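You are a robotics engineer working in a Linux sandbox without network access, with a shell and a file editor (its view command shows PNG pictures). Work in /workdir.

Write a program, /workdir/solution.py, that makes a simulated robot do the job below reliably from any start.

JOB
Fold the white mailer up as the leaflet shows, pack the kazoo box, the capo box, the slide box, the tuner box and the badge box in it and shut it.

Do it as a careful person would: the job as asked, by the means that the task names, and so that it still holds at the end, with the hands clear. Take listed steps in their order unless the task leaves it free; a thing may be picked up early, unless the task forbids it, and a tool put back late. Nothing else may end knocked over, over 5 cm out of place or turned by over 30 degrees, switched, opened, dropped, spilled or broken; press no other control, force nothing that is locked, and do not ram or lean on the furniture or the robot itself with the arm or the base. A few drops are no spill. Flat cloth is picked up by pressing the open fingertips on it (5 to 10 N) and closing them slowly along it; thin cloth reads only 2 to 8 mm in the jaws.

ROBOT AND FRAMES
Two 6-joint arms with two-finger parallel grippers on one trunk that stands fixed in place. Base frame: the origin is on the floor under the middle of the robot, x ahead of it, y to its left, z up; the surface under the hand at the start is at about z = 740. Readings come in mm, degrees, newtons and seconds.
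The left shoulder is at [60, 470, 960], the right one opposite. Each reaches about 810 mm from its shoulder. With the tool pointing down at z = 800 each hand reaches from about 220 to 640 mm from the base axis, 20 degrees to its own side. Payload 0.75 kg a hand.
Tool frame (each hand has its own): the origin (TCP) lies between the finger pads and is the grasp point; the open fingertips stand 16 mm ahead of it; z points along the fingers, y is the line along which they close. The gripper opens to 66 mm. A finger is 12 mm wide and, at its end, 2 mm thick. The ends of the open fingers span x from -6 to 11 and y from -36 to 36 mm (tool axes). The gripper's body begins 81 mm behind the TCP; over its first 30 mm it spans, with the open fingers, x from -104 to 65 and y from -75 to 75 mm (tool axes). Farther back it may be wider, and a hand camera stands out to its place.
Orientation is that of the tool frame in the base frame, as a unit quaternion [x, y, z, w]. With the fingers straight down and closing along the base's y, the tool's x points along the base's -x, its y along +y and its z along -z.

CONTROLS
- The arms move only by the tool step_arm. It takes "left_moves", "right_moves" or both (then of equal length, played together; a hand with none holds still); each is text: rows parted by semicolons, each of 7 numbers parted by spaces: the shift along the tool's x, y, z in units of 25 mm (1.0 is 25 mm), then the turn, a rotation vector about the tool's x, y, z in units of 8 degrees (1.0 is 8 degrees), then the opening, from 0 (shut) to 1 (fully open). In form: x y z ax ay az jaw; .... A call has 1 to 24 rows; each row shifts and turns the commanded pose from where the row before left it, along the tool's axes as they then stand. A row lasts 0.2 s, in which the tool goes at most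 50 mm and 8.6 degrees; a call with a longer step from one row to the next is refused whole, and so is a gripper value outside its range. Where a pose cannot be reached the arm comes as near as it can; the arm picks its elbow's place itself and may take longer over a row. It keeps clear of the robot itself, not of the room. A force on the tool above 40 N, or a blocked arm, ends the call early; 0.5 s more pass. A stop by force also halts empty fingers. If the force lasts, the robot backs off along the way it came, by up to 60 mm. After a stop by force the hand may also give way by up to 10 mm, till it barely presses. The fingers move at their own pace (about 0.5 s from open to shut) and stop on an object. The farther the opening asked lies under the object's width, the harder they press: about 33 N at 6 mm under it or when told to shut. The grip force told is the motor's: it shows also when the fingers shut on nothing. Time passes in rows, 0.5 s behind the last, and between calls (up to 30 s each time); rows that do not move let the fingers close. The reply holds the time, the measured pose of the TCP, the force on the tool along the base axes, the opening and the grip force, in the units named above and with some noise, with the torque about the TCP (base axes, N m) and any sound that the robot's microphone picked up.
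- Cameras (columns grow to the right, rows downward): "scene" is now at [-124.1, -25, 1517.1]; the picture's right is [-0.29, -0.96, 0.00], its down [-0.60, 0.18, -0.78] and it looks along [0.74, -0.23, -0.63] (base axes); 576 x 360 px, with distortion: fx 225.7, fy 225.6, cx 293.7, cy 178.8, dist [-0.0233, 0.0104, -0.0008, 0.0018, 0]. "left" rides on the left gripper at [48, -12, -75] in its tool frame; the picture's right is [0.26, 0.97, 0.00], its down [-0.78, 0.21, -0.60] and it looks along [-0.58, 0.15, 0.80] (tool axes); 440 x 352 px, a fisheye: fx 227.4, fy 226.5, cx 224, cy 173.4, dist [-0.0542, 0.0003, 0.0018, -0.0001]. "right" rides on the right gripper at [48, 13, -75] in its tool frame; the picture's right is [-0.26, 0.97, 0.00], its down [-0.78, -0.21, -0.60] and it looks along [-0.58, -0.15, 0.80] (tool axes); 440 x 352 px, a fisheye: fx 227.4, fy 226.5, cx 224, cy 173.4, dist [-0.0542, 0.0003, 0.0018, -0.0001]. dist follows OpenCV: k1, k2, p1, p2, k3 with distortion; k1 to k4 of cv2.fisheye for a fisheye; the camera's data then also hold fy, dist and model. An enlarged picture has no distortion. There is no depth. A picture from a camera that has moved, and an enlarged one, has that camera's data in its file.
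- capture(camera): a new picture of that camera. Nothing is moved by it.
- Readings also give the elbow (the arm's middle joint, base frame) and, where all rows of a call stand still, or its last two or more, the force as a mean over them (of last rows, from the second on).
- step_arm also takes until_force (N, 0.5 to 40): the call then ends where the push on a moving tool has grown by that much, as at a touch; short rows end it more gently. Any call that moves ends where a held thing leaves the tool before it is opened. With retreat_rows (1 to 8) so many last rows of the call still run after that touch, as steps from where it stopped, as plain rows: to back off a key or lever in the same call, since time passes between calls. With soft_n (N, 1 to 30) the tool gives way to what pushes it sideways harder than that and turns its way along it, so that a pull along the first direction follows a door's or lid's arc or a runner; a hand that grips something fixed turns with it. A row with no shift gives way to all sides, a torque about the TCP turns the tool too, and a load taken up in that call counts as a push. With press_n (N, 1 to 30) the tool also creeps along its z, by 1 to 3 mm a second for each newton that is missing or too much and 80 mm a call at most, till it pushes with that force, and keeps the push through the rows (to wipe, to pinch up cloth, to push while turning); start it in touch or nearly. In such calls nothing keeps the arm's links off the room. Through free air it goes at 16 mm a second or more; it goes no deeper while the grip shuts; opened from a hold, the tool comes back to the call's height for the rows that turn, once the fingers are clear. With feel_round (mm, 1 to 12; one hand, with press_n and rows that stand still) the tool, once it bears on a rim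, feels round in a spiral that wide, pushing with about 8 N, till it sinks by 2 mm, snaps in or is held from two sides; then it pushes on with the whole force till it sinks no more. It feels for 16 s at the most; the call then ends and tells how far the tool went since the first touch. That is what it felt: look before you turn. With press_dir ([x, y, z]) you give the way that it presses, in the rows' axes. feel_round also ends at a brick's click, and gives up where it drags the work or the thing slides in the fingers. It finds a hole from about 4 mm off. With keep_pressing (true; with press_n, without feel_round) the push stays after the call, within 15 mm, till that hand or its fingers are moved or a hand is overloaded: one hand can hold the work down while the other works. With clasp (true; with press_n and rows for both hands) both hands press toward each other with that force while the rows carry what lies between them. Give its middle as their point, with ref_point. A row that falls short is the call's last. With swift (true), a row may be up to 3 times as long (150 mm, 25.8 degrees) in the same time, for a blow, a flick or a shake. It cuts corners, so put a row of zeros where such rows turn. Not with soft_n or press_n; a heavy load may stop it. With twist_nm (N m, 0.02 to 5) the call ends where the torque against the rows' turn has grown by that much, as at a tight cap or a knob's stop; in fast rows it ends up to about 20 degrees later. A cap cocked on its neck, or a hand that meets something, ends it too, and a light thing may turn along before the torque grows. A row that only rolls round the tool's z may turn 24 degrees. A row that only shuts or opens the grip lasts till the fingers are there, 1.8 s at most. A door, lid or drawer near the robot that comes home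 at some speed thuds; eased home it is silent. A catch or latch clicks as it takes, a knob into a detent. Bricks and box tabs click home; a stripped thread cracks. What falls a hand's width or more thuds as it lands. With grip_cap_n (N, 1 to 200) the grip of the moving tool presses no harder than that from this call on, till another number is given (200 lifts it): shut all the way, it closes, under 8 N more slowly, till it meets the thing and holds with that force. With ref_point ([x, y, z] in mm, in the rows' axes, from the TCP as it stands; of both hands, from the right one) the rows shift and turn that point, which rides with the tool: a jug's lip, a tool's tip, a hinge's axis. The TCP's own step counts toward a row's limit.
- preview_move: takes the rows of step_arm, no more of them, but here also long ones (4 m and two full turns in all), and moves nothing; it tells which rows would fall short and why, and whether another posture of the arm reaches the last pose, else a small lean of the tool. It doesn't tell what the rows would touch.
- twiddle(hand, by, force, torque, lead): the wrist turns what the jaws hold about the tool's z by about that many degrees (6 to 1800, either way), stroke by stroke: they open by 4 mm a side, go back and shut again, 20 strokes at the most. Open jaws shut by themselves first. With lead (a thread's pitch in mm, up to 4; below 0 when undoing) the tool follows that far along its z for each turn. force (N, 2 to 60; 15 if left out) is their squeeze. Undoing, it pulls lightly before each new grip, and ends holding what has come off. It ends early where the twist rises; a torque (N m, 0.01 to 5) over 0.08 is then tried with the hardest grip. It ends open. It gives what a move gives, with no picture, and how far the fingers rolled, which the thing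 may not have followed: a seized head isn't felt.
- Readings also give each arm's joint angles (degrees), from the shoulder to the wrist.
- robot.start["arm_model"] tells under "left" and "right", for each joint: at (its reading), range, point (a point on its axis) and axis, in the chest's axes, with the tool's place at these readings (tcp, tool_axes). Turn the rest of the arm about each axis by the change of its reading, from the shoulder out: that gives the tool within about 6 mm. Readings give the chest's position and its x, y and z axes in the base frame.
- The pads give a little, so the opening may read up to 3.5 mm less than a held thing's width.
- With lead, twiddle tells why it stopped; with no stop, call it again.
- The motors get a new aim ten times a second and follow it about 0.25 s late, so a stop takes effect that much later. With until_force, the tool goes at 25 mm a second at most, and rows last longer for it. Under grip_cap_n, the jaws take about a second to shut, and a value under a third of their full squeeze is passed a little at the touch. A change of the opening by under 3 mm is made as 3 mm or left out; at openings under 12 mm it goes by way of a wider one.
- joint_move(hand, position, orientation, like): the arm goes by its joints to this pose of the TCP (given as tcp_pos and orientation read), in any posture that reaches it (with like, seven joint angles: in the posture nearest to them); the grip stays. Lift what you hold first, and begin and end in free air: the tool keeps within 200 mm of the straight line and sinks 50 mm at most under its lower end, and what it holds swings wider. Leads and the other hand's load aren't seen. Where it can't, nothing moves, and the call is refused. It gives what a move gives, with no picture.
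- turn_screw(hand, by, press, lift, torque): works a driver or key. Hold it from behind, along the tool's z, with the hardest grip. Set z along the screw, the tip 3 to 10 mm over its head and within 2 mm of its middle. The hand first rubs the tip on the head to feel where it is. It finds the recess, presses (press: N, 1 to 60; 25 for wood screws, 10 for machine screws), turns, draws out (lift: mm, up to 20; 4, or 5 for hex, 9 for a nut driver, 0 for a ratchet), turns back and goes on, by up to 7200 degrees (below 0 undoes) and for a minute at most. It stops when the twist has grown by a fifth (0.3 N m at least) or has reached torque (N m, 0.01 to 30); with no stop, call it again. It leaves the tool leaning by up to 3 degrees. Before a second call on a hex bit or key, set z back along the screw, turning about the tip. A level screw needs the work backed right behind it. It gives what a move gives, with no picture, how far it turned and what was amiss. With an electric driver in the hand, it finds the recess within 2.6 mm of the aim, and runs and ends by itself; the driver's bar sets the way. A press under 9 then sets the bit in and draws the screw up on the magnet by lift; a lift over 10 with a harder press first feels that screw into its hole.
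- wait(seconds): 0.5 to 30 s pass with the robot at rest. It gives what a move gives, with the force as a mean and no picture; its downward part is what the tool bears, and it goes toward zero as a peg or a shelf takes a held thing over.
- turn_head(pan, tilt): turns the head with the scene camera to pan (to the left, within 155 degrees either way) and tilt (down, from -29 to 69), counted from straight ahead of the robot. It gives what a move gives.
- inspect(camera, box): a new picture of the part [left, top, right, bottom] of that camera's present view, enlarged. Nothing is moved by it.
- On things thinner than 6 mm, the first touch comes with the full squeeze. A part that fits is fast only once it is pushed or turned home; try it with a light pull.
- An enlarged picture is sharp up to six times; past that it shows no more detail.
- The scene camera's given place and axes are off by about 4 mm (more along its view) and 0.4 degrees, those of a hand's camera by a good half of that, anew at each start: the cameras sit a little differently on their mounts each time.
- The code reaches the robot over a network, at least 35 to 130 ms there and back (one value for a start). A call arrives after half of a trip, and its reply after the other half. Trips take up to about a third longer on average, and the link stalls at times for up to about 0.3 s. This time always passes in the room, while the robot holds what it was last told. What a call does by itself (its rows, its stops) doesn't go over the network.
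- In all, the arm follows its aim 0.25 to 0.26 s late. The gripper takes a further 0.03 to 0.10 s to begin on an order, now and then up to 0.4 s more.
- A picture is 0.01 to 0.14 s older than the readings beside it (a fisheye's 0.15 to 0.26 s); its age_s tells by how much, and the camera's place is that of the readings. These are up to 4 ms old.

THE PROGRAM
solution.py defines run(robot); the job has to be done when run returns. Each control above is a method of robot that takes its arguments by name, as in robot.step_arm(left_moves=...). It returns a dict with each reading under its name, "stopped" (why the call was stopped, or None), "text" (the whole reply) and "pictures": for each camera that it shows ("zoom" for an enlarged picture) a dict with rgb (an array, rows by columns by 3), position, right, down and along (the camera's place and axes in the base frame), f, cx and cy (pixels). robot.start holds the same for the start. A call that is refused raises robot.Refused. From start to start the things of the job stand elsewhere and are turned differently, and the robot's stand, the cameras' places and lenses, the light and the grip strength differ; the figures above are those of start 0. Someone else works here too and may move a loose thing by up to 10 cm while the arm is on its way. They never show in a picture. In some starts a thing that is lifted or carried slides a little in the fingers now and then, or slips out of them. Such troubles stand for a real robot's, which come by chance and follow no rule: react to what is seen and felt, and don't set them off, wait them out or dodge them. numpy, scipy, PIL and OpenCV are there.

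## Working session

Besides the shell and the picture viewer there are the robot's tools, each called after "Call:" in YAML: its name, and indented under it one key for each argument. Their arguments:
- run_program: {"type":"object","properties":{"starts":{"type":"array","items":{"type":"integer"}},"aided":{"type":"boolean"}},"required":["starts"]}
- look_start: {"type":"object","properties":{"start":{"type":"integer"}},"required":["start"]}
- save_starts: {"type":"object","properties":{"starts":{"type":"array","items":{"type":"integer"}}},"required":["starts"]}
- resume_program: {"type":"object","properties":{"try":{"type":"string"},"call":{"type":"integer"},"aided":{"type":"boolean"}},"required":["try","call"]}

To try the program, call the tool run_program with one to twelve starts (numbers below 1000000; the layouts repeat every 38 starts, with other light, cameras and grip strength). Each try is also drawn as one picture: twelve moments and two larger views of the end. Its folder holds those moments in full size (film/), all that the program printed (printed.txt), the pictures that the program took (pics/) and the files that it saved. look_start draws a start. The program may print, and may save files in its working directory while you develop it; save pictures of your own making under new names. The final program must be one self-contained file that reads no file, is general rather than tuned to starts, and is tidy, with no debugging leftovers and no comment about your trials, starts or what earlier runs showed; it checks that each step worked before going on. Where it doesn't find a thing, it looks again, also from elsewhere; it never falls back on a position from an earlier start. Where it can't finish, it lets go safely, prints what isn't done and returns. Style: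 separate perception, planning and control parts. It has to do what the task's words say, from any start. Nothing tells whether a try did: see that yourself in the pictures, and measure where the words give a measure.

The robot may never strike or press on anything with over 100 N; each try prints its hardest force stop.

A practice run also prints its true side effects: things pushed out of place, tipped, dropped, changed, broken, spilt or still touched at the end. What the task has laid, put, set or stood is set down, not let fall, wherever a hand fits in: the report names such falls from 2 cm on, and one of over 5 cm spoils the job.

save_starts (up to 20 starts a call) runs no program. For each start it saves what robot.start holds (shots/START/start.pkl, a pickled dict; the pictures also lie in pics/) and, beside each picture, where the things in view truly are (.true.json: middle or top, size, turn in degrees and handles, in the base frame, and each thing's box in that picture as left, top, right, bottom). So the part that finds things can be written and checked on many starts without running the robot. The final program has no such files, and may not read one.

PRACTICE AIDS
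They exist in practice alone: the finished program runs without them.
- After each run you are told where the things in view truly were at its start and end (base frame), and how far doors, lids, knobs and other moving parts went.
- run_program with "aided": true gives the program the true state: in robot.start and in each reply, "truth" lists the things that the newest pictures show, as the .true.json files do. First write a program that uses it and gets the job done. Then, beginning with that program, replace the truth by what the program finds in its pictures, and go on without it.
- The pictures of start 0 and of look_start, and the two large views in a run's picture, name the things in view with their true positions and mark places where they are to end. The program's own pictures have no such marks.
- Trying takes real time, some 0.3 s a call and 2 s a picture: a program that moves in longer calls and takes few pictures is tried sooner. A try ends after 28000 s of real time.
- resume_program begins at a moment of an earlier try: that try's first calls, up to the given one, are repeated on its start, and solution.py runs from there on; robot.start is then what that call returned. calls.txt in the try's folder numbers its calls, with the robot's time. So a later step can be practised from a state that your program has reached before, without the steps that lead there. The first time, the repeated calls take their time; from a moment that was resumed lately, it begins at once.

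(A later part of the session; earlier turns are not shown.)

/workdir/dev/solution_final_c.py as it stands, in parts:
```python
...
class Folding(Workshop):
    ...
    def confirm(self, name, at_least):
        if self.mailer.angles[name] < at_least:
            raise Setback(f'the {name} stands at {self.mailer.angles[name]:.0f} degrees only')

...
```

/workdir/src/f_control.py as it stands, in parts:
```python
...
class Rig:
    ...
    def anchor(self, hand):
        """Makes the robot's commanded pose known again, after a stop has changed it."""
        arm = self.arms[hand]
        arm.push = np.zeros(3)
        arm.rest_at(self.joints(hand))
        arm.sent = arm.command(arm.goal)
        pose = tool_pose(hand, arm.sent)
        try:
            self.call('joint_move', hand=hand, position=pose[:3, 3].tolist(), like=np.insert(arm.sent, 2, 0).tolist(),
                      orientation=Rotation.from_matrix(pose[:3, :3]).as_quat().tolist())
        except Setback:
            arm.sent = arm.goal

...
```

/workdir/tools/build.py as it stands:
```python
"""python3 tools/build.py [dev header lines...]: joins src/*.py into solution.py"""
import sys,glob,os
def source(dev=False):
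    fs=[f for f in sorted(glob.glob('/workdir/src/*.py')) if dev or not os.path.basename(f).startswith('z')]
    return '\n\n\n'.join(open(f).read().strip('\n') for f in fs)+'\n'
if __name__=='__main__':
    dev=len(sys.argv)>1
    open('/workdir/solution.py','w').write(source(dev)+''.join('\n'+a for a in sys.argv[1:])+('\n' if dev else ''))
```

View /workdir/view/end131.png

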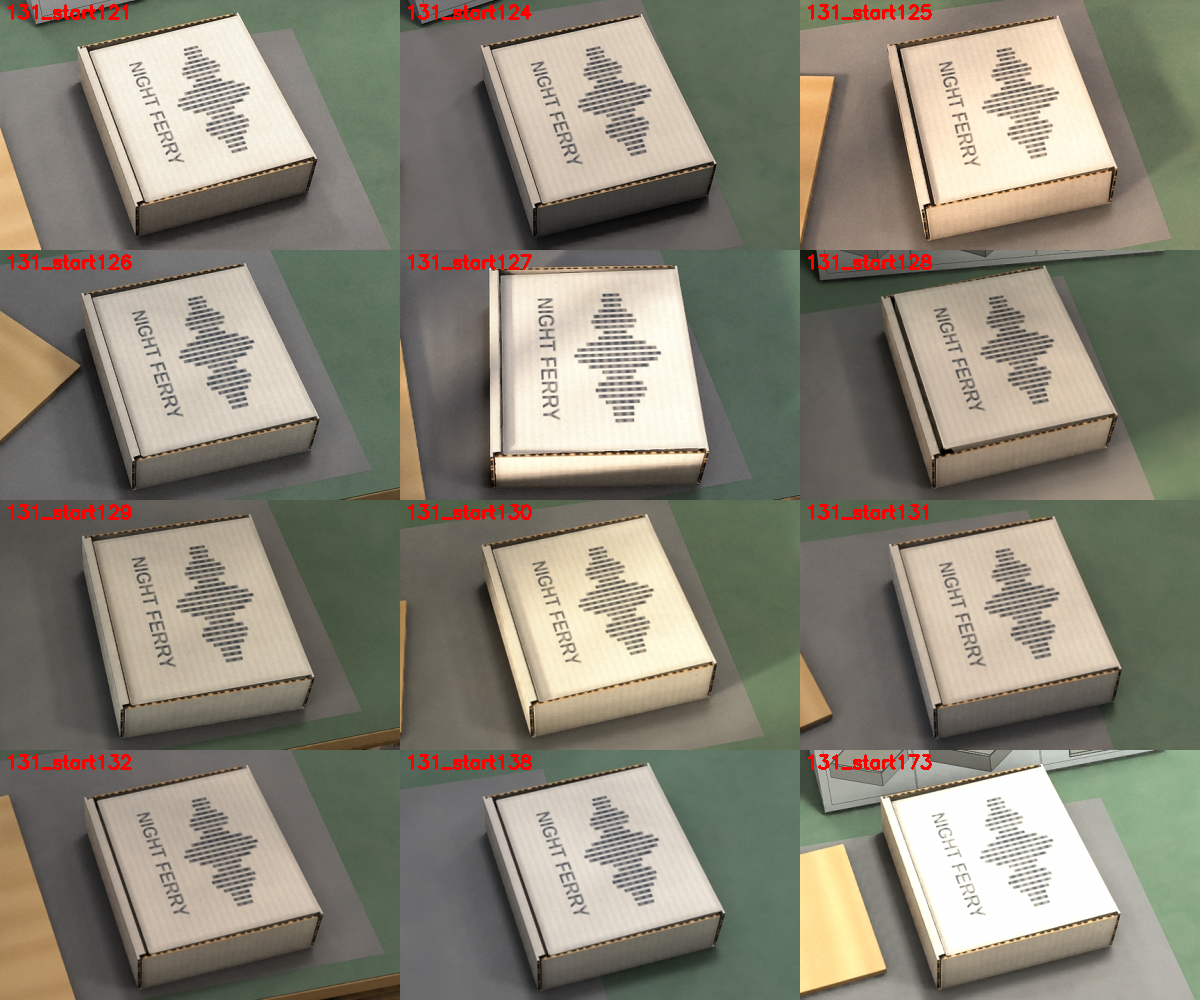

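View /workdir/view/tray131.png

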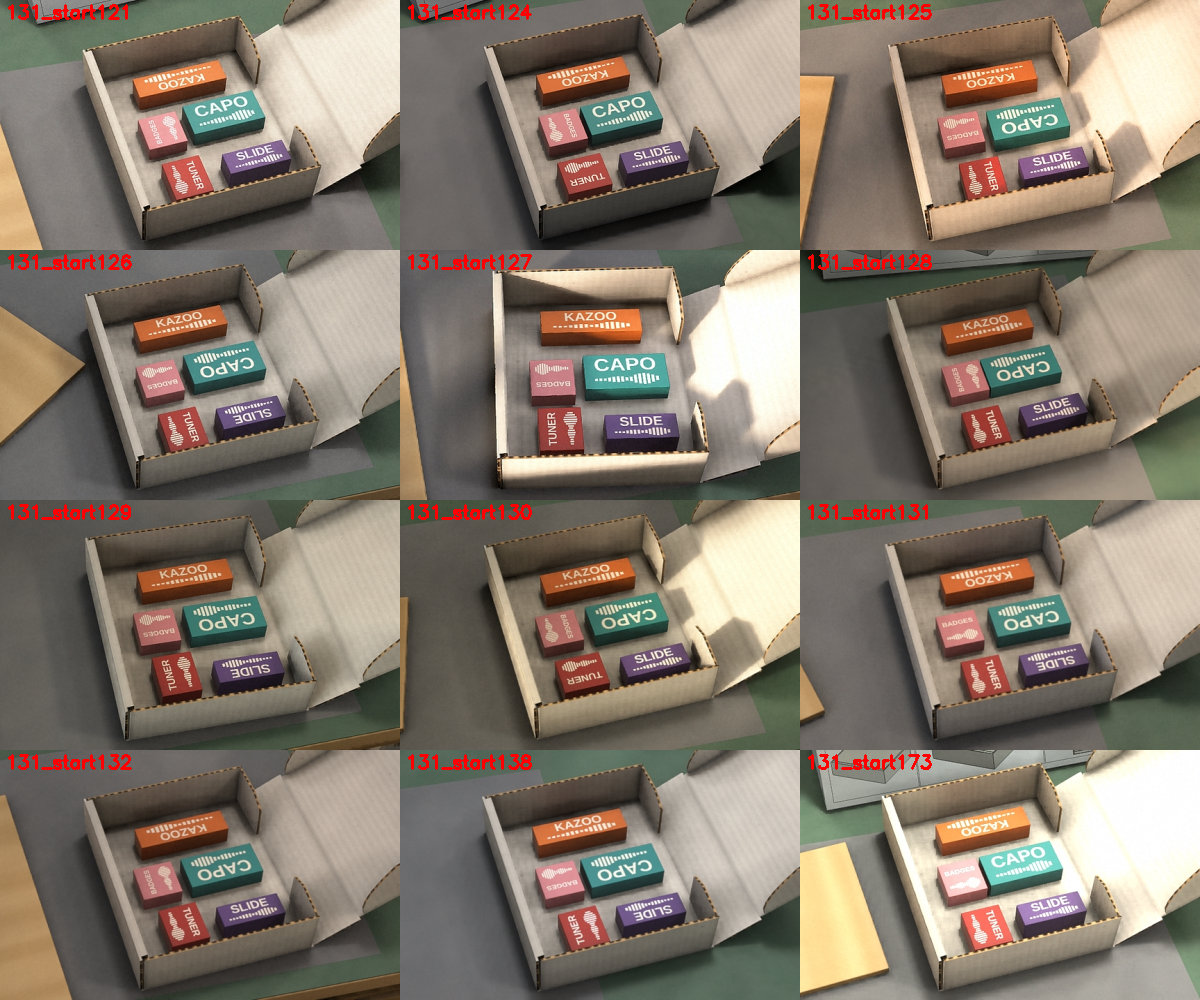

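```bash
cd /workdir; for d in runs/12[4-7]_* runs/13[01]_*; do s=${d##*start}; n=$(grep -c Setback $d/printed.txt); if [ $n -ge 2 ]; then echo "L$((s%38)) $d $n: $(grep Setback $d/printed.txt | sed 's/Setback: //; s/ degrees only//' | sort | uniq -c | sed 's/  */ /g' | tr '\n' ';')"; fi; done | sort -V; cat src/f_control.py; cat src/e1_room.py
```

```text
L1 runs/124_start77 2:  1 the capo box does not stay where it was seen.; 1 the tuner box is not held.;
L6 runs/124_start82 2:  2 out of reach.;
L6 runs/130_start120 9:  2 out of reach.; 2 the fingers did not get down beside the kazoo box.; 1 the near wall stands at 0.; 1 the near wall stands at 13.; 1 the near wing stands at 0.; 1 the near wing stands at 1.; 1 the slide box has been moved.;
L10 runs/126_start86 5:  2 the capo box is not held.; 1 the far wall stands at 1.; 1 the far wall stands at 2.; 1 the kazoo box has been moved.;
L13 runs/131_start127 5:  4 the kazoo box is out of reach.; 1 the near wall stands at 42.;
L14 runs/126_start90 4:  2 the near wing stands at -1.; 1 the slide box is not held.; 1 the tuner box is not held.;
L15 runs/126_start91 3:  1 the far wing stands at 4.; 1 the flap stands at -1.; 1 the near wing stands at -0.;
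L16 runs/126_start92 6:  1 the far wing stands at 0.; 1 the fingers did not get down beside the tuner box.; 1 the near wing stands at 1.; 1 the near wing stands at 2.; 1 the slide box has been moved.; 1 the slide box is not held.;
L19 runs/126_start95 2:  1 the far wall stands at 1.; 1 the near wing stands at -0.;
L21 runs/124_start97 5:  1 stopped in row 1 (right hand): the force on the tool passed its limit at 40 N (the reading.; 2 the far wall stands at 1.; 2 the far wing stands at 1.;
L25 runs/127_start101 25:  4 stopped in row 1 (right hand): the force on the tool passed its limit at 40 N (the reading.; 1 stopped in row 1 (right hand): the force on the tool passed its limit at 41 N (the reading.; 1 the far wing stands at 0.; 1 the far wing stands at 1.; 1 the flap stands at 0.; 9 the lid has not come over.; 1 the near wall stands at -0.; 2 the near wall stands at -1.; 2 the near wing stands at -0.; 2 the near wing stands at -1.; 1 the near wing stands at 0.;
L25 runs/130_start139 2:  1 the far wing stands at 0.; 1 the far wing stands at 1.;
L27 runs/127_start103 2:  1 stopped in row 4 (left hand): the force on the tool passed its limit at 40 N (the readings.; 1 the kazoo box has been moved.;
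L29 runs/127_start105 4:  1 the front wall stands at 57.; 1 the front wall stands at 59.; 1 the near wall stands at 2.; 1 the slide box has been moved.;
L30 runs/127_start106 4:  1 stopped in row 7 (right hand): the force on the tool passed its limit at 44 N (the reading.; 1 the capo box has been moved.; 1 the far wall stands at 10.; 1 the front wall stands at 49.;
L31 runs/127_start107 2:  1 the far wing stands at 2.; 1 the tuner box is not held.;
L34 runs/127_start110 2:  1 stopped in row 1 (right hand): the force on the tool passed its limit at 40 N (the reading.; 1 the near wall stands at 0.;
# ======================================================================================================
# Control: moving the soft arms
# ======================================================================================================

class Arm:
    """What an arm is meant to do, and the command that makes its soft joints do it."""

    def __init__(self, hand, reply):
        self.hand = hand
        self.kinematics, self.camera_seat, self.camera_white = Kinematics(hand), np.eye(4), None
        self.opening = FULL_OPENING
        self.push, self.push_at = np.zeros(3), TIP
        self.rest_at(read_joints(reply, hand))
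        self.sent = self.command(self.goal)

    def rest_at(self, q):
        self.goal, self.heading, self.trim = q, np.zeros(6), np.zeros(6)

    def command(self, q):
        """Leads the wanted posture by the joints' sag and dead band, and by the give that makes the push."""
        point = apply(tool_pose(self.hand, q), self.push_at)
        give = SAG * gravity_torques(self.hand, q) - joint_torques(self.hand, q, point, self.push) / STIFFNESS
        return q - give + self.heading * (DEAD_BAND + DEAD_BAND_PER_LOAD * np.abs(give)) + self.trim

    def advance(self, q):
        self.heading = np.clip(self.heading + (q - self.goal) / 0.12, -1, 1)
        self.goal = q
        return self.command(q)

    def rows_needed(self, command):
        step = inverse(tool_pose(self.hand, self.sent)) @ tool_pose(self.hand, command)
        return int(max(norm(step[:3, 3]) / 46, norm(turn_vector(step)) / 8)) + 1

    def row(self, command, opening):
        step = inverse(tool_pose(self.hand, self.sent)) @ tool_pose(self.hand, command)
        self.sent, self.opening = command, float(np.clip(opening, 0, FULL_OPENING))
        return ' '.join(f'{v:.5f}' for v in (*step[:3, 3] / 25, *turn_vector(step) / 8, self.opening / FULL_OPENING))


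class Rig:
    """The robot, moved in true poses."""
    ROWS_PER_CALL = 24

    def __init__(self, robot):
        self.robot, self.reply = robot, robot.start
        self.arms = {hand: Arm(hand, robot.start) for hand in SIDE}
        self.clicks = 0

    def call(self, name, **arguments):
        try:
            reply = getattr(self.robot, name)(**arguments)
        except self.robot.Refused as refusal:
            raise Setback(f'{name} was refused: {refusal}') from refusal
        if 'left_tcp_pos' in reply:
            self.reply = reply
        self.clicks += str(reply.get('heard') or '').count('click')
        return reply

    def picture(self, camera, box=None):
        if box is None:
            return self.call('capture', camera=camera)['pictures'][camera]
        return self.call('inspect', camera=camera, box=[int(v) for v in box])['pictures']['zoom']

    def hand_shot(self, hand):
        """A picture from a hand's camera, with the camera's pose as calibrated."""
        shot = Shot(self.picture(hand))
        shot.pose = self.pose(hand) @ inverse(read_pose(self.reply, hand)) @ shot.pose @ self.arms[hand].camera_seat
        return shot

    def joints(self, hand):
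        return read_joints(self.reply, hand)

    def pose(self, hand):
        return self.arms[hand].kinematics.pose(self.joints(hand))

    def goal(self, hand):
        return self.arms[hand].kinematics.pose(self.arms[hand].goal)

    def opening(self, hand):
        return self.reply[hand + '_opening']

    def anchor(self, hand):
        """Makes the robot's commanded pose known again, after a stop has changed it."""
        arm = self.arms[hand]
        arm.push = np.zeros(3)
        arm.rest_at(self.joints(hand))
        arm.sent = arm.command(arm.goal)
        pose = tool_pose(hand, arm.sent)
        try:
            self.call('joint_move', hand=hand, position=pose[:3, 3].tolist(), like=np.insert(arm.sent, 2, 0).tolist(),
                      orientation=Rotation.from_matrix(pose[:3, :3]).as_quat().tolist())
        except Setback:
            arm.sent = arm.goal

    def play(self, paths, openings=None, **options):
        """Plays joint paths of one or both hands together; openings gives each hand's at every step."""
        count = max(len(path) for path in paths.values())
        paths = {hand: list(path) + [path[-1]] * (count - len(path)) for hand, path in paths.items()}
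        openings = {hand: np.broadcast_to((openings or {}).get(hand, self.arms[hand].opening), count) for hand in paths}
        for hand, path in paths.items():
            jump = np.abs(np.diff([self.arms[hand].goal, *path], axis=0)).max()
            if not (joint_leeway(np.array(path)) > -8).all() or jump > 90:
                raise Setback(f'the {hand} arm cannot follow the path')
        rows, steps = {hand: [] for hand in paths}, []
        for i in range(count):
            moves = {hand: (self.arms[hand].sent, self.arms[hand].advance(path[i])) for hand, path in paths.items()}
            parts = max(self.arms[hand].rows_needed(end) for hand, (_, end) in moves.items())
            for hand, (start, end) in moves.items():
                rows[hand] += [self.arms[hand].row(q, openings[hand][i])
                               for q in np.linspace(start, end, parts + 1)[1:]]
            steps += [i] * parts
        for first in range(0, len(steps), self.ROWS_PER_CALL):
            moves = {hand + '_moves': ';'.join(rows[hand][first:first + self.ROWS_PER_CALL]) for hand in paths}
            reply = self.call('step_arm', **moves, **options)
            trouble = reply['stopped'] or ('out of reach' in reply['text'] and 'out of reach')
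            if not trouble:
                continue
            pushes = {hand: self.arms[hand].push for hand in paths}
            for hand in paths:
                self.anchor(hand)
            if 'left the tool' not in trouble:
                raise Setback(trouble[:90])
            row = re.search(r'row (\d+)', trouble)
            done = min(steps[min(first + (int(row.group(1)) if row else 1), len(steps) - 1)], count - 1)
            for hand in paths:
                self.arms[hand].push = pushes[hand]
            return self.play({hand: path[done:] for hand, path in paths.items()},
                             {hand: values[done:] for hand, values in openings.items()}, **options)

    def follow(self, hand, poses, opening=None, **options):
        """One row for each pose."""
        self.play({hand: self.arms[hand].kinematics.joints(np.array(poses))},
                  None if opening is None else {hand: opening}, **options)

    def follow_both(self, poses):
        self.play({hand: self.arms[hand].kinematics.joints(np.array(poses[hand])) for hand in poses})

    def line(self, hand, *goals, step=12, angle=6, opening=None):
        """Straight lines through the goals, at most step mm and angle degrees a row."""
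        self.follow(hand, glide(self.goal(hand), goals, step, angle), opening)

    def lines(self, goals, step):
        """Both hands along straight lines, leaving and arriving together."""
        count = max(len(glide(self.goal(hand), [goal], step)) for hand, goal in goals.items())
        paths = {}
        for hand, goal in goals.items():
            arm = self.arms[hand]
            paths[hand] = np.linspace(arm.goal, arm.kinematics.joints(goal), count + 1)[1:]
        self.play(paths)

    def grip(self, hand, opening, force=None, rows=3):
        cap = {} if force is None else {'grip_cap_n': force}
        self.play({hand: [self.arms[hand].goal] * rows}, {hand: opening}, **cap)

    def bear(self, hand, force, at=TIP, sideways=0):
        """From the next move on, the hand presses down with this force."""
        self.arms[hand].push, self.arms[hand].push_at = sideways - force * Z, at

    def touch_down(self, hand, force, at):
        """Presses down till the motors tell of this force, and takes the height reached for the goal.

        Returns how far that lies above the former goal, and the push that keeps up the force there.
        """
        arm, push = self.arms[hand], 0.0
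        for _ in range(7):
            lack = force - self.reply[hand + '_contact_force'][2]
            if lack < 2.5:
                break
            push += min(0.8 * lack, 11)
            self.bear(hand, push, at)
            self.play({hand: [arm.goal]})
        tips = [fingertip(side, self.opening(hand)) for side in (1, -1)]
        rise = apply(self.pose(hand), tips)[:, 2].min() - apply(self.goal(hand), tips)[:, 2].min()
        arm.goal = arm.kinematics.joints(shift(z=rise) @ self.goal(hand))
        push = np.clip(push + rise / compliance(hand, arm.goal, at), force - 9, force + 1)
        self.bear(hand, push, at)
        return rise, push

    def settle(self, hand, tries=2):
        """Corrects what the joints still lack of their goal."""
        arm = self.arms[hand]
        for _ in range(tries):
            miss = inverse(self.goal(hand)) @ self.pose(hand)
            if norm(apply(miss, TIP) - TIP) < 1.2 and norm(turn_vector(miss)) < 0.6:
                return
            lack = arm.goal - self.joints(hand)
            lack[np.abs(lack) < 0.06] = 0
            arm.trim = arm.trim + 0.7 * lack * (lack * arm.heading > 0.9 * np.abs(lack))
            arm.heading = np.where(lack != 0, np.sign(lack), arm.heading)
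            self.play({hand: [arm.goal]})
# ======================================================================================================
# Planning: room to move
# ======================================================================================================

LOADED_BOARD, CLOTH_HEIGHT = 35.0, 55.0
PARKED = {hand: pointing(np.array([285, -540 * side, 1045.0]), -Z, Y) for hand, side in SIDE.items()}


class Room:
    """Distances to what must not be touched: the robot's trunk, the leaflet and the things on the table."""

    def __init__(self, survey=None, load=LOADED_BOARD):
        x, y = np.meshgrid(MAP_X, MAP_Y, indexing='ij')
        heights, self.table = np.zeros(x.shape), np.ones(x.shape, bool)
        if survey:
            self.table = survey.table
            heights[survey.clutter] = CLOTH_HEIGHT
            heights[survey.board] = BOARD_HEIGHT
            heights[ndimage.binary_erosion(survey.board, iterations=3)] = load
            across, back, _ = apply(inverse(lying(survey.leaflet)), np.dstack([x, y, x * 0])).transpose(2, 0, 1)
            (_, foot, _), _, (half, ridge, top), _ = LEAFLET_FACE
            easel = (np.abs(across) < half + 5) & (back > foot - 5) & (back < -foot)
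            heights[easel] = np.interp(back, [foot - 10, ridge], [0, top])[easel]
        levels = np.arange(0, 400, CELL)
        taken = (levels < heights[..., None]) | ((x < TRUNK_FRONT)[..., None] & (levels > 25))
        self.distances, self.insets = self.depths(~taken), self.depths(self.table)

    @staticmethod
    def depths(mask):
        inside, outside = ndimage.distance_transform_edt(mask), ndimage.distance_transform_edt(~mask)
        return ((inside - outside) * CELL).astype(np.float32)

    @staticmethod
    def look_up(values, points):
        cells = (np.nan_to_num(points) - [MAP_X[0], MAP_Y[0], TABLE]) / CELL + 0.5
        return values[tuple(np.clip(cells[..., i], 0, n - 1).astype(np.int32) for i, n in enumerate(values.shape))]

    def clearance(self, points):
        return self.look_up(self.distances, points) - CELL / 2

    def inset(self, points):
        """How far points lie within the table's edge."""
        return self.look_up(self.insets, points) - CELL / 2


def joint_path(arm, poses):
    """Joint readings along a path of poses, without jumps of the wrist."""
    return np.unwrap(arm.joints(poses), period=360, axis=-2)


def joint_leeway(q):
    """How far a posture is from the joints' ends, from a stretched elbow and from a straight wrist."""
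    ends = np.minimum(q - JOINT_LOW, JOINT_HIGH - 3 - q).min(-1)
    return np.nan_to_num(np.minimum(ends, np.minimum((q[..., 2] - 27) * 0.7, q[..., 4] - 12)), nan=-50)


def ease(arm, room, paths):
    """The least leeway along paths (..., n, 4, 4), in degrees of the joints and half millimetres of room."""
    spheres = np.vstack([HAND_SPHERES, [[*TIP - 5 * Z, 5], [0, 0, -35, 22]]])
    free = (room.clearance(apply(paths, spheres[:, :3])) - spheres[:, 3]).min(-1) / 2
    q = joint_path(arm, paths)
    flips = (np.abs(np.diff(q[..., 3], axis=-1)) > 100).any(-1)
    return np.minimum(joint_leeway(q), free).min(-1) - 30 * flips


def plan_travel(arm, room, start, goal, opening, obstacles, load=0):
    """A joint path between two postures that keeps off the table, the room and the obstacle points."""
    tree = cKDTree(obstacles)

    def clearances(path):
        centres, radii = arm.spheres(path, opening)
        radii[0] += load
        fixed = np.minimum(room.clearance(centres), centres[..., 2] - TABLE) - radii
        return np.minimum(fixed[:, :-len(FOREARM_SPHERES)].min(1), (tree.query(centres)[0] - radii).min(1))

    def through(postures):
        return np.vstack([start] + [np.linspace(a, b, int(np.abs(b - a).max() / 2.5) + 2)[1:]
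                                    for a, b in zip([start] + postures, postures)])

    def raised(q, height):
        pose = arm.pose(q)
        inward = unit((SHOULDER[arm.hand] + 150 * X - pose[:3, 3]) * [1, 1, 0])
        options = arm.joints(np.array([shift(*(height * Z + pull * inward)) @ pose for pull in (0, 30, 60, 100)]))
        return list(options[joint_leeway(options) > 0][:1])

    routes = [[]] + [raised(start, up) + raised(goal, down) for up, down in
                     ((0, 50), (50, 0), (50, 50), (110, 110), (0, 170), (170, 0), (170, 170), (240, 240))]
    routes += [raised(start, up) + [arm.joints(PARKED[arm.hand])] + raised(goal, up) for up in (0, 80, 170)]
    best = (-np.inf, None)
    for route in routes:
        path = through(route + [goal])
        free = clearances(path)
        steps = np.arange(len(path))
        wanted = np.minimum(np.minimum(free[0] + 2 * steps, free[-1] + 2 * steps[::-1]) - 4, 22)
        spare = (free - wanted).min()
        if spare >= 0:
            return path[::-2][::-1]
        if spare > best[0]:
            best = spare, path
    if best[0] < -15:
        raise Setback(f'no free way for the {arm.hand} hand')
    return best[1]


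def plan_calibration(arm, room, blank, mount, count):
    """Postures, as unlike each other as may be, from which the hand camera sees much of the blank."""
    rng = np.random.default_rng(0)
    n = 6000
    tilt = spin(2, rng.uniform(-180, 180, n))
    lean = tilt @ spin(0, rng.uniform(0, 55, n)) @ np.swapaxes(tilt, 1, 2)
    R = lean @ spin(2, rng.uniform(-180, 180, n)) @ spin(1, 180)
    tips = apply(blank, rng.uniform((-200, -450, 55), (200, 300, 150), (n, 3)))
    poses = frame(R, tips - R @ TIP)
    rim = apply(inverse(poses @ mount), apply(blank, BLANK_RIM[::3]))
    right, down, ahead = np.moveaxis(rim, -1, 0)
    seen = (np.abs(right) < 1.1 * ahead) & (down > -0.8 * ahead) & (down < 0.3 * ahead)
    worth = (seen * np.minimum(300 / norm(rim), 1)).mean(1)
    usable = (ease(arm, room, poses[:, None]) > 14) & (apply(poses, HAND_CORNERS)[..., 2].min(1) > TABLE + 50)
    order = np.argsort(-worth * usable)[:max(min(np.sum(usable & (worth > 0.3)), 500), min(usable.sum(), 60))]
    postures = arm.joints(poses[order])
    scaled = postures / (postures.std(0) + 1e-6)
    chosen = [0]
    while len(chosen) < count:
        chosen.append(int(norm(scaled[:, None] - scaled[chosen]).min(1).argmax()))
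    tour = [chosen.pop(0)]
    while chosen:
        tour.append(chosen.pop(int(np.abs(postures[chosen] - postures[tour[-1]]).max(1).argmin())))
    return postures[tour]
```

```bash
cd /workdir; sed -n 120,178p src/z_dev.py; sed -n 1,50p src/zz_exp.py; python3 tools/build.py pass
```

```text
Packer.slide_box = dev_slide
_around = Workshop.look_around
def dev_around(w):
    _around(w); DEV['first'] = w.mailer.place.copy()
Workshop.look_around = dev_around

def logged(cls, name):
    f = getattr(cls, name)
    def g(w, *a, **k):
        n = DEV['n']; r = f(w, *a, **k); return r
    def h(w, *a, **k):
        note(name, *[x for x in a if isinstance(x, str)], *[x.place for x in a if isinstance(x, Move)], '@%d' % DEV['n'], 't=%.0f' % w.rig.reply['t']); return f(w, *a, **k)
    setattr(cls, name, h)
for _n in ('move_mailer', 'fold', 'fold_ear', 'roll_front_wall', 'tuck_in', 'latch', 'raise_back_wall', 'pack_next', 'lift_lid', 'close_lid', 'tuck_flap', 'press_lid', 'reopen_lid', 'let_go'): logged(Job, _n)
_touch = Rig.touch_down
def dev_touch(rig, h, f, at):
    n = DEV['n']; r = _touch(rig, h, f, at); note('  touch rise %.1f push %.0f reads %.0f in %d' % (*r, rig.reply[h + '_contact_force'][2], DEV['n'] - n)); return r
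Rig.touch_down = dev_touch
_level = Folding.level
def dev_level(w, *a):
    r = _level(w, *a); note('  level', r); return r
Folding.level = dev_level
_cal = Workshop.calibrate
def dev_cal(w, h):
    c = _cal(w, h); note('calibrated', h, c, w.rig.arms[h].kinematics.offsets, '@%d' % DEV['n'], DEV['cal'], w.rig.arms[h].camera_white); return c
_sound = ArmCalibration.is_sound
def dev_sound(c):
    DEV['cal'] = '%d views %.2f px' % (len(c.views), np.median(np.abs(c.residuals(c.x))) if c.views else 0); return _sound(c)
ArmCalibration.is_sound = dev_sound
Workshop.calibrate = dev_cal

_take = Job.take_step
def dev_take(w, steps):
    state = {k: v for k, v in w.__dict__.items() if k not in ('rig', 'room', 'planner', 'survey', 'scene')}
    if not os.path.exists('fixed.pkl'): pickle.dump((w.survey, w.scene), open('fixed.pkl', 'wb'))
    with open('ck.pkl', 'ab') as f: pickle.dump((DEV['n'], state, w.rig.arms, w.rig.clicks, {k: DEV.get(k) for k in ('truth', 'when', 'offset', 'first')}), f)
    if DEV['stop'] and steps[0] == DEV['stop']: raise GiveUp('dev stop')
    try: _take(w, steps)
    except Setback as e: note('SETBACK', e); raise
Job.take_step = dev_take
def unpickle_all(path):
    out = []
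    with open(path, 'rb') as f:
        while f.peek(1): out.append(pickle.load(f))
    return out
def resumed(*pairs):
    def prepare(w):
        when = lambda folder, call: [float(l.split()[1]) for l in open(f'/workdir/runs/{folder}/calls.txt') if l.split()[0] == str(call)][0]
        folder, call = min(zip(pairs[::2], pairs[1::2]), key=lambda p: abs(when(*p) - w.rig.reply['t'])); note('resumed', folder, call)
        n, state, arms, clicks, dev = [c for c in unpickle_all(f'/workdir/runs/{folder}/ck.pkl') if c[0] == call][-1]
        w.__dict__.update(state); w.rig.arms = arms; w.rig.clicks = clicks; DEV.update(dev); DEV['n'] = n
        w.survey, w.scene = pickle.load(open(f'/workdir/runs/{folder}/fixed.pkl', 'rb'))
    Job.prepare = prepare; Job.draw_back = lambda w: None
_run = run
def run(robot):
    picklable(); t = time.process_time()
    try: _run(robot)
    except Exception: say(traceback.format_exc()[-900:])
    note('end', DEV['n'], 'cpu %.0f' % (time.process_time() - t))
def trace(method, hinge, rows=24, truth=()):
    """log the right hand's state after every step_arm inside a method"""
    f = getattr(Job, method)
    def g(w, *a, **k):
        call = Rig.call; Rig.ROWS_PER_CALL = rows
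        def c(rig, name, **kw):
            r = call(rig, name, **kw)
            if name == 'step_arm':
                F = w.mailer.pose @ hinge_frame(hinge or a[0]); P = inverse(F) @ rig.pose(RIGHT); d = rig.opening(RIGHT)
                t = sorted([apply(P, fingertip(s, d))[[0, 2]] for s in (1, -1)], key=lambda p: -p[0]); x = ''
                if truth and t[0][1] < 45:
                    call(rig, 'capture', camera='right'); T = DEV['truth']; x = ' '.join('%.0f' % T[truth_name(n)]['now'] for n in truth) + ' tilt %.0f' % T['white mailer']['tilt']
                if t[0][1] < 45: note('    %d lean %.1f in %s out %s d %.1f g %.0f F %s %s' % (DEV['n'], atand(-P[0, 2], -P[2, 2]), t[0], t[1], d, r['right_finger_force'], np.round(F[:3, :3].T @ r['right_contact_force']), x))
            return r
        Rig.call = c
        try: return f(w, *a, **k)
        finally: Rig.call = call; Rig.ROWS_PER_CALL = 24
    setattr(Job, method, g)
def only(rounds):
    Job.MOST_ROUNDS = rounds
def film(method, names, skip=0, rows=24):
    """a scene zoom and the true angles after every longer step_arm inside a method"""
    f = getattr(Job, method)
    def g(w, *a, **k):
        call = Rig.call; n = [0]; Rig.ROWS_PER_CALL = rows
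        def c(rig, name, **kw):
            r = call(rig, name, **kw)
            if name == 'step_arm' and max(str(v).count(';') for v in kw.values()) > 0:
                n[0] += 1
                if n[0] > skip:
                    Rig.call = call; w.zoom(apply(w.mailer.pose, grid((-130, 130), (-150, 200), (0, 200))), 0); Rig.call = c; T = DEV['truth']; m = T['white mailer']
                    I = inverse(w.mailer.pose)
                    note('   ', DEV['n'], 'at', np.round(m['centre'][:2]), 'yaw %.0f tilt %.0f' % (m['yaw'] % 360, m['tilt']), ' '.join('%s=%.0f' % (SHORT[n], T[truth_name(n)]['now']) for n in names if DEV['when'].get(truth_name(n)) == DEV['n']),
                         *['%s %s F%s' % (h[0], np.round(apply(I @ rig.pose(h), TIP)), np.round(I[:3, :3] @ r[h + '_contact_force'])) for h in SIDE])
            return r
        Rig.call = c
        try: return f(w, *a, **k)
        finally: Rig.call = call; Rig.ROWS_PER_CALL = 24
    setattr(Job, method, g)
def spoil_closing():
    f = Job.tuck_flap; n = [0]
    def g(w, push, tuck):
        n[0] += 1
        if n[0] == 1: raise Setback('dev')
        if n[0] > 2: return f(w, push, tuck)
        w.rig.line(LEFT, tuck.point(-150, 50), tuck.point(-150, 112)); w.rig.line(RIGHT, push.astride(72), push.astride(86), step=2.5); w.rig.line(LEFT, tuck.point(-105, 112))
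    Job.tuck_flap = g
def watch(method, hinge, names, at=(0, -90, 30), rows=24, hands=(RIGHT,), top=62):
    """after every step_arm inside a method: a close scene zoom, true angles, fingertips in the true hinge frame"""
    f = getattr(Job, method)
```

Call:
run_program:
  starts: [120,127,158,44]
  aided: true

```text
start 120: the program ran to its end; ended at 1974 s after 1136 calls; force stops 2, the hardest at 44 N; side effects: none; picture: runs/132_start120/film.png
truly, at the start (base frame, mm): white mailer middle [302.0, -416.0, 741.0], turned 156.0 degrees; kazoo box middle [217.0, 66.0, 760.0], turned 102.0 degrees; white mailer inside top [301.0, -418.0, 743.0], turned 156.0 degrees; capo box middle [289.0, 77.0, 759.0], turned 95.0 degrees; slide box middle [361.0, 88.0, 761.0], turned 104.0 degrees; tuner box middle [444.0, 56.0, 760.0], turned 96.0 degrees; badge box middle [430.0, 143.0, 758.0], turned 103.0 degrees; mailer leaflet middle [619.0, -315.0, 873.0], turned -74.0 degrees; white mailer left front ear middle [471.0, -363.0, 741.0], turned to -0.0 degrees (shut 90.0, open 0.0); white mailer left side middle [423.0, -471.0, 741.0], turned to 0.0 degrees (shut 90.0, open 0.0); white mailer front wall middle [350.0, -308.0, 741.0], turned to -0.0 degrees (shut 90.0, open 0.0); white mailer wall top middle [362.0, -281.0, 741.0], turned to -0.0 degrees (shut 90.0, open 0.0); white mailer inner wall middle [374.0, -254.0, 741.0], turned to 0.0 degrees (shut 90.0, open 0.0); order board middle [333.0, 84.0, 744.0], turned 99.0 degrees; white mailer left back ear middle [375.0, -578.0, 741.0], turned to 0.0 degrees (shut 90.0, open 0.0); white mailer back wall middle [254.0, -524.0, 741.0], turned to -0.0 degrees (shut 90.0, open 0.0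)
truly, at the end (base frame, mm): white mailer middle [354.0, -250.0, 741.0], turned -176.0 degrees; white mailer inside top [354.0, -252.0, 743.0], turned -176.0 degrees; badge box middle [356.0, -207.0, 752.0], turned -86.0 degrees; white mailer back wall middle [360.0, -341.0, 768.0], turned to 89.7 degrees (shut 90.0, open 0.0); white mailer lid middle [354.0, -255.0, 793.0], turned to 91.5 degrees (shut 90.0, open 0.0); white mailer right lid wing middle [253.0, -259.0, 772.0], turned to 90.9 degrees (shut 90.0, open 0.0); white mailer right side middle [248.0, -257.0, 768.0], turned to 89.3 degrees (shut 90.0, open 0.0)
truly, parts that move: white mailer left front ear turns from 90 (shut) to 0 (open) degrees: -0 at the start, -24.5 to 124.1 on the way, 89.6 at the end; white mailer left side turns from 90 (shut) to 0 (open) degrees: 0 at the start, 0 to 147.6 on the way, 89.3 at the end; white mailer front wall turns from 90 (shut) to 0 (open) degrees: -0 at the start, -0 to 90.7 on the way, 89.6 at the end; white mailer wall top turns from 90 (shut) to 0 (open) degrees: -0 at the start, -0.1 to 97.4 on the way, 80 at the end; white mailer inner wall turns from 90 (shut) to 0 (open) degrees: 0 at the start, 0 to 109.3 on the way, 99.1 at the end; white mailer left back ear turns from 90 (shut) to 0 (open) degrees: 0 at the start, -24.6 to 128.1 on the way, 89.6 at the end; white mailer back wall turns from 90 (shut) to 0 (open) degrees: -0 at the start, -0.6 to 90.5 on the way, 89.7 at the end; white mailer right side turns from 90 (shut) to 0 (open) degrees: 0 at the start, 0 to 146.3 on the way, 89.3 at the end
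STOP call 259 stopped in row 1 (right hand): the force on the tool passed its limit at 42 N (the readings are from after the
STOP call 355 stopped in row 11 (right hand): the force on the tool passed its limit at 44 N (the readings are from after th
Setback: the near wing stands at 5 degrees only.
STOP call 784 left hand out of reach, approached as far as the arm can: row 1 (row 1: the arm would meet the robot's body; s
Setback: out of reach.
STOP call 813 left hand out of reach, approached as far as the arm can: row 1 (row 1: the arm would meet the robot's body; s
Setback: out of reach.
STOP call 828 left hand out of reach, approached as far as the arm can: row 1 (row 1: the arm would meet the robot's body; s
Setback: out of reach.
The mailer is folded, packed and shut.

start 127: the program ran to its end; ended at 1777 s after 1120 calls; force stops 2, the hardest at 40 N; side effects: none; picture: runs/132_start127/film.png
truly, at the start (base frame, mm): white mailer middle [401.0, -261.0, 741.0], turned -154.0 degrees; kazoo box middle [549.0, 64.0, 760.0], turned -87.0 degrees; white mailer inside top [402.0, -262.0, 743.0], turned -154.0 degrees; capo box middle [476.0, 64.0, 759.0], turned -94.0 degrees; slide box middle [403.0, 64.0, 761.0], turned -85.0 degrees; tuner box middle [326.0, 109.0, 760.0], turned -93.0 degrees; badge box middle [325.0, 21.0, 758.0], turned -86.0 degrees; white mailer back wall middle [453.0, -367.0, 741.0], turned to -0.0 degrees (shut 90.0, open 0.0); white mailer left side middle [520.0, -202.0, 741.0], turned to 0.0 degrees (shut 90.0, open 0.0); white mailer left back ear middle [572.0, -307.0, 741.0], turned to 0.0 degrees (shut 90.0, open 0.0); white mailer right side middle [281.0, -319.0, 741.0], turned to 0.0 degrees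 (shut 90.0, open 0.0); white mailer front wall middle [349.0, -154.0, 741.0], turned to -0.0 degrees (shut 90.0, open 0.0); order board middle [431.0, 64.0, 744.0], turned -90.0 degrees; white mailer right back ear middle [333.0, -425.0, 741.0], turned to 0.0 degrees (shut 90.0, open 0.0); white mailer wall top middle [335.0, -128.0, 741.0], turned to -0.0 degrees (shut 90.0, open 0.0); white mailer left front ear middle [468.0, -96.0, 741.0], turned to -0.0 degrees (shut 90.0, open 0.0)
truly, at the end (base frame, mm): white mailer middle [359.0, -176.0, 741.0], turned 170.0 degrees; kazoo box middle [422.0, -193.0, 754.0], turned -100.0 degrees; white mailer inside top [359.0, -178.0, 743.0], turned 170.0 degrees; capo box middle [358.0, -209.0, 753.0], turned -102.0 degrees; slide box middle [289.0, -204.0, 755.0], turned -100.0 degrees; badge box middle [369.0, -134.0, 752.0], turned -10.0 degrees; white mailer back wall middle [343.0, -266.0, 768.0], turned to 90.3 degrees (shut 90.0, open 0.0); white mailer right back ear middle [268.0, -250.0, 768.0], turned to 89.8 degrees (shut 90.0, open 0.0); white mailer lid middle [358.0, -181.0, 791.0], turned to 91.9 degrees (shut 90.0, open 0.0)
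truly, parts that move: white mailer back wall turns from 90 (shut) to 0 (open) degrees: -0 at the start, -1 to 90.5 on the way, 90.3 at the end; white mailer left side turns from 90 (shut) to 0 (open) degrees: 0 at the start, 0 to 146.9 on the way, 89.4 at the end; white mailer left back ear turns from 90 (shut) to 0 (open) degrees: 0 at the start, -24.5 to 124.8 on the way, 89.8 at the end; white mailer right side turns from 90 (shut) to 0 (open) degrees: 0 at the start, 0 to 145 on the way, 89.4 at the end; white mailer front wall turns from 90 (shut) to 0 (open) degrees: -0 at the start, -0 to 90.7 on the way, 89.5 at the end; white mailer right back ear turns from 90 (shut) to 0 (open) degrees: 0 at the start, -22.8 to 129.7 on the way, 89.8 at the end; white mailer wall top turns from 90 (shut) to 0 (open) degrees: -0 at the start, -0.1 to 97 on the way, 80.3 at the end; white mailer left front ear turns from 90 (shut) to 0 (open) degrees: -0 at the start, -24.3 to 130.4 on the way, 89.6 at the end
STOP call 168 stopped in row 3 (right hand): the force on the tool passed its limit at 40 N (the readings are from after the
Setback: the near wall stands at 29 degrees only.
STOP call 263 stopped in row 11 (right hand): the force on the tool passed its limit at 40 N (the readings are from after th
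Setback: the kazoo box is out of reach.
Setback: the kazoo box is out of reach.
Setback: the kazoo box is out of reach.
Setback: the kazoo box is out of reach.
Setback: the kazoo box is out of reach.
Setback: the kazoo box is out of reach.
Setback: the kazoo box is out of reach.
Setback: the kazoo box is out of reach.
The mailer is folded, packed and shut.

start 158: the program ran to its end; ended at 2542 s after 1425 calls; force stops 8, the hardest at 47 N; side effects: none; picture: runs/132_start158/film.png
truly, at the start (base frame, mm): white mailer middle [302.0, -416.0, 741.0], turned 156.0 degrees; kazoo box middle [217.0, 66.0, 760.0], turned 102.0 degrees; white mailer inside top [301.0, -418.0, 743.0], turned 156.0 degrees; capo box middle [289.0, 77.0, 759.0], turned 95.0 degrees; slide box middle [361.0, 88.0, 761.0], turned 104.0 degrees; tuner box middle [444.0, 56.0, 760.0], turned 96.0 degrees; badge box middle [430.0, 143.0, 758.0], turned 103.0 degrees; mailer leaflet middle [619.0, -315.0, 873.0], turned -74.0 degrees; white mailer left front ear middle [471.0, -363.0, 741.0], turned to -0.0 degrees (shut 90.0, open 0.0); order board middle [333.0, 84.0, 744.0], turned 99.0 degrees; white mailer wall top middle [362.0, -281.0, 741.0], turned to -0.0 degrees (shut 90.0, open 0.0); white mailer front wall middle [350.0, -308.0, 741.0], turned to -0.0 degrees (shut 90.0, open 0.0); white mailer inner wall middle [374.0, -254.0, 741.0], turned to 0.0 degrees (shut 90.0, open 0.0); white mailer left side middle [423.0, -471.0, 741.0], turned to 0.0 degrees (shut 90.0, open 0.0); white mailer right front ear middle [228.0, -255.0, 741.0], turned to -0.0 degrees (shut 90.0, open 0.0); white mailer left back ear middle [375.0, -578.0, 741.0], turned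 to 0.0 degrees (shut 90.0, open 0.0)
truly, at the end (base frame, mm): white mailer middle [378.0, -242.0, 742.0], turned 180.0 degrees; kazoo box middle [217.0, 66.0, 760.0], turned 102.0 degrees; white mailer inside top [378.0, -244.0, 743.0], turned 180.0 degrees; capo box middle [289.0, 77.0, 759.0], turned 95.0 degrees; slide box middle [361.0, 88.0, 761.0], turned 104.0 degrees; tuner box middle [444.0, 56.0, 760.0], turned 96.0 degrees; badge box middle [430.0, 143.0, 758.0], turned 103.0 degrees; white mailer right lid wing middle [254.0, -477.0, 742.0], turned to 0.3 degrees (shut 90.0, open 0.0); white mailer lid flap middle [377.0, -582.0, 742.0], turned to 0.1 degrees (shut 90.0, open 0.0); white mailer lid middle [377.0, -474.0, 741.0], turned to 0.0 degrees (shut 90.0, open 0.0); white mailer right back ear middle [297.0, -338.0, 771.0], turned to 73.6 degrees (shut 90.0, open 0.0); white mailer back wall middle [377.0, -361.0, 742.0], turned to -0.0 degrees (shut 90.0, open 0.0); white mailer left lid wing middle [500.0, -478.0, 742.0], turned to 0.3 degrees (shut 90.0, open 0.0); white mailer left back ear middle [458.0, -340.0, 770.0], turned to 71.6 degrees (shut 90.0, open 0.0); white mailer right side middle [269.0, -242.0, 768.0], turned to 84.6 degrees (shut 90.0, open 0.0)
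truly, parts that move: white mailer left front ear turns from 90 (shut) to 0 (open) degrees: -0 at the start, -27.2 to 128.6 on the way, 83.6 at the end; white mailer wall top turns from 90 (shut) to 0 (open) degrees: -0 at the start, -0.1 to 60.6 on the way, 24.1 at the end; white mailer front wall turns from 90 (shut) to 0 (open) degrees: -0 at the start, -1.9 to 90.8 on the way, 52 at the end; white mailer inner wall turns from 90 (shut) to 0 (open) degrees: 0 at the start, -0.1 to 122.5 on the way, 73.4 at the end; white mailer left side turns from 90 (shut) to 0 (open) degrees: 0 at the start, 0 to 147.8 on the way, 85.2 at the end; white mailer right front ear turns from 90 (shut) to 0 (open) degrees: -0 at the start, -18.3 to 130.3 on the way, 83.2 at the end; white mailer left back ear turns from 90 (shut) to 0 (open) degrees: 0 at the start, -27.3 to 132.6 on the way, 71.6 at the end; white mailer right side turns from 90 (shut) to 0 (open) degrees: 0 at the start, 0 to 142.9 on the way, 84.6 at the end
STOP call 260 stopped in row 3 (right hand): the force on the tool passed its limit at 40 N (the readings are from after the
Setback: the near wall stands at 17 degrees only.
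STOP call 335 stopped in row 4 (right hand): the force on the tool passed its limit at 40 N (the readings are from after the
STOP call 366 stopped in row 9 (right hand): the force on the tool passed its limit at 47 N (the readings are from after the
Setback: the front wall stands at 51 degrees only.
Setback: the front wall stands at 52 degrees only.
Setback: the front wall stands at 52 degrees only.
Setback: the front wall stands at 50 degrees only.
Setback: the right arm cannot follow the path.
STOP call 907 stopped in row 9 (left hand): the force on the tool passed its limit at 40 N (the readings are from after the 
Setback: stopped in row 9 (left hand): the force on the tool passed its limit at 40 N (the readings.
Setback: the front wall stands at 55 degrees only.
STOP call 1048 stopped in row 8 (right hand): the force on the tool passed its limit at 40 N (the readings are from after the
Setback: stopped in row 8 (right hand): the force on the tool passed its limit at 40 N (the reading.
Setback: the front wall stands at 55 degrees only.
STOP call 1199 stopped in row 5 (right hand): the force on the tool passed its limit at 40 N (the readings are from after the
Setback: stopped in row 5 (right hand): the force on the tool passed its limit at 40 N (the reading.
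Setback: the left arm cannot follow the path.
STOP call 1277 stopped in row 9 (left hand): the force on the tool passed its limit at 40 N (the readings are from after the 
Setback: stopped in row 9 (left hand): the force on the tool passed its limit at 40 N (the readings.
Setback: the front wall stands at 52 degrees only.
STOP call 1419 stopped in row 8 (right hand): the force on the tool passed its limit at 40 N (the readings are from after the
Setback: stopped in row 8 (right hand): the force on the tool passed its limit at 40 N (the reading.
Stopping: one attempt after the other has failed. Not done: front wall, latch, far wing, near wing, flap, back wall, packing the kazoo box and the capo box and the slide box and the tuner box and the badge box, lid.

start 44: the program ran to its end; ended at 2074 s after 1238 calls; force stops 2, the hardest at 43 N; side effects: none; picture: runs/132_start44/film.png
truly, at the start (base frame, mm): white mailer middle [302.0, -416.0, 741.0], turned 156.0 degrees; kazoo box middle [217.0, 66.0, 760.0], turned 102.0 degrees; white mailer inside top [301.0, -418.0, 743.0], turned 156.0 degrees; capo box middle [289.0, 77.0, 759.0], turned 95.0 degrees; slide box middle [361.0, 88.0, 761.0], turned 104.0 degrees; tuner box middle [444.0, 56.0, 760.0], turned 96.0 degrees; badge box middle [430.0, 143.0, 758.0], turned 103.0 degrees; order board middle [333.0, 84.0, 744.0], turned 99.0 degrees; mailer leaflet middle [619.0, -315.0, 873.0], turned -74.0 degrees; white mailer left front ear middle [471.0, -363.0, 741.0], turned to -0.0 degrees (shut 90.0, open 0.0); white mailer front wall middle [350.0, -308.0, 741.0], turned to -0.0 degrees (shut 90.0, open 0.0); white mailer wall top middle [362.0, -281.0, 741.0], turned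 to -0.0 degrees (shut 90.0, open 0.0); white mailer inner wall middle [374.0, -254.0, 741.0], turned to 0.0 degrees (shut 90.0, open 0.0); white mailer left side middle [423.0, -471.0, 741.0], turned to 0.0 degrees (shut 90.0, open 0.0); orange cloth middle [607.0, 144.0, 757.0], its own corners [[582.0, 242.0, 741.0], [616.0, 168.0, 741.0], [694.0, 56.0, 741.0], [521.0, 135.0, 741.0]], 29% lying open; white mailer right front ear middle [228.0, -255.0, 741.0], turned to -0.0 degrees (shut 90.0, open 0.0)
truly, at the end (base frame, mm): white mailer inside top [346.0, -238.0, 743.0], turned 178.0 degrees; badge box middle [348.0, -197.0, 752.0], turned -91.0 degrees; white mailer back wall middle [343.0, -328.0, 768.0], turned to 90.3 degrees (shut 90.0, open 0.0); white mailer lid middle [346.0, -241.0, 793.0], turned to 91.0 degrees (shut 90.0, open 0.0); white mailer right lid wing middle [245.0, -235.0, 772.0], turned to 93.3 degrees (shut 90.0, open 0.0); white mailer right side middle [239.0, -233.0, 768.0], turned to 89.3 degrees (shut 90.0, open 0.0); white mailer left side middle [453.0, -240.0, 768.0], turned to 89.3 degrees (shut 90.0, open 0.0)
truly, parts that move: white mailer left front ear turns from 90 (shut) to 0 (open) degrees: -0 at the start, -34.4 to 129.4 on the way, 89.6 at the end; white mailer front wall turns from 90 (shut) to 0 (open) degrees: -0 at the start, -0 to 91.4 on the way, 89.5 at the end; white mailer wall top turns from 90 (shut) to 0 (open) degrees: -0 at the start, -0 to 96.3 on the way, 81.8 at the end; white mailer inner wall turns from 90 (shut) to 0 (open) degrees: 0 at the start, 0 to 100 on the way, 97.3 at the end; white mailer left side turns from 90 (shut) to 0 (open) degrees: 0 at the start, 0 to 148.8 on the way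, 89.3 at the end; white mailer right front ear turns from 90 (shut) to 0 (open) degrees: -0 at the start, -31.7 to 137.4 on the way, 89.6 at the end; white mailer right side turns from 90 (shut) to 0 (open) degrees: 0 at the start, 0 to 149.3 on the way, 89.3 at the end; white mailer back wall turns from 90 (shut) to 0 (open) degrees: -0 at the start, -0.6 to 90.6 on the way, 90.3 at the end
STOP call 351 stopped in row 2 (right hand): the force on the tool passed its limit at 42 N (the readings are from after the
STOP call 366 stopped in row 8 (right hand): the force on the tool passed its limit at 43 N (the readings are from after the
Setback: the flap stands at 1 degrees only.
Setback: the kazoo box did not slide.
Setback: the kazoo box did not slide.
The mailer is folded, packed and shut.
```

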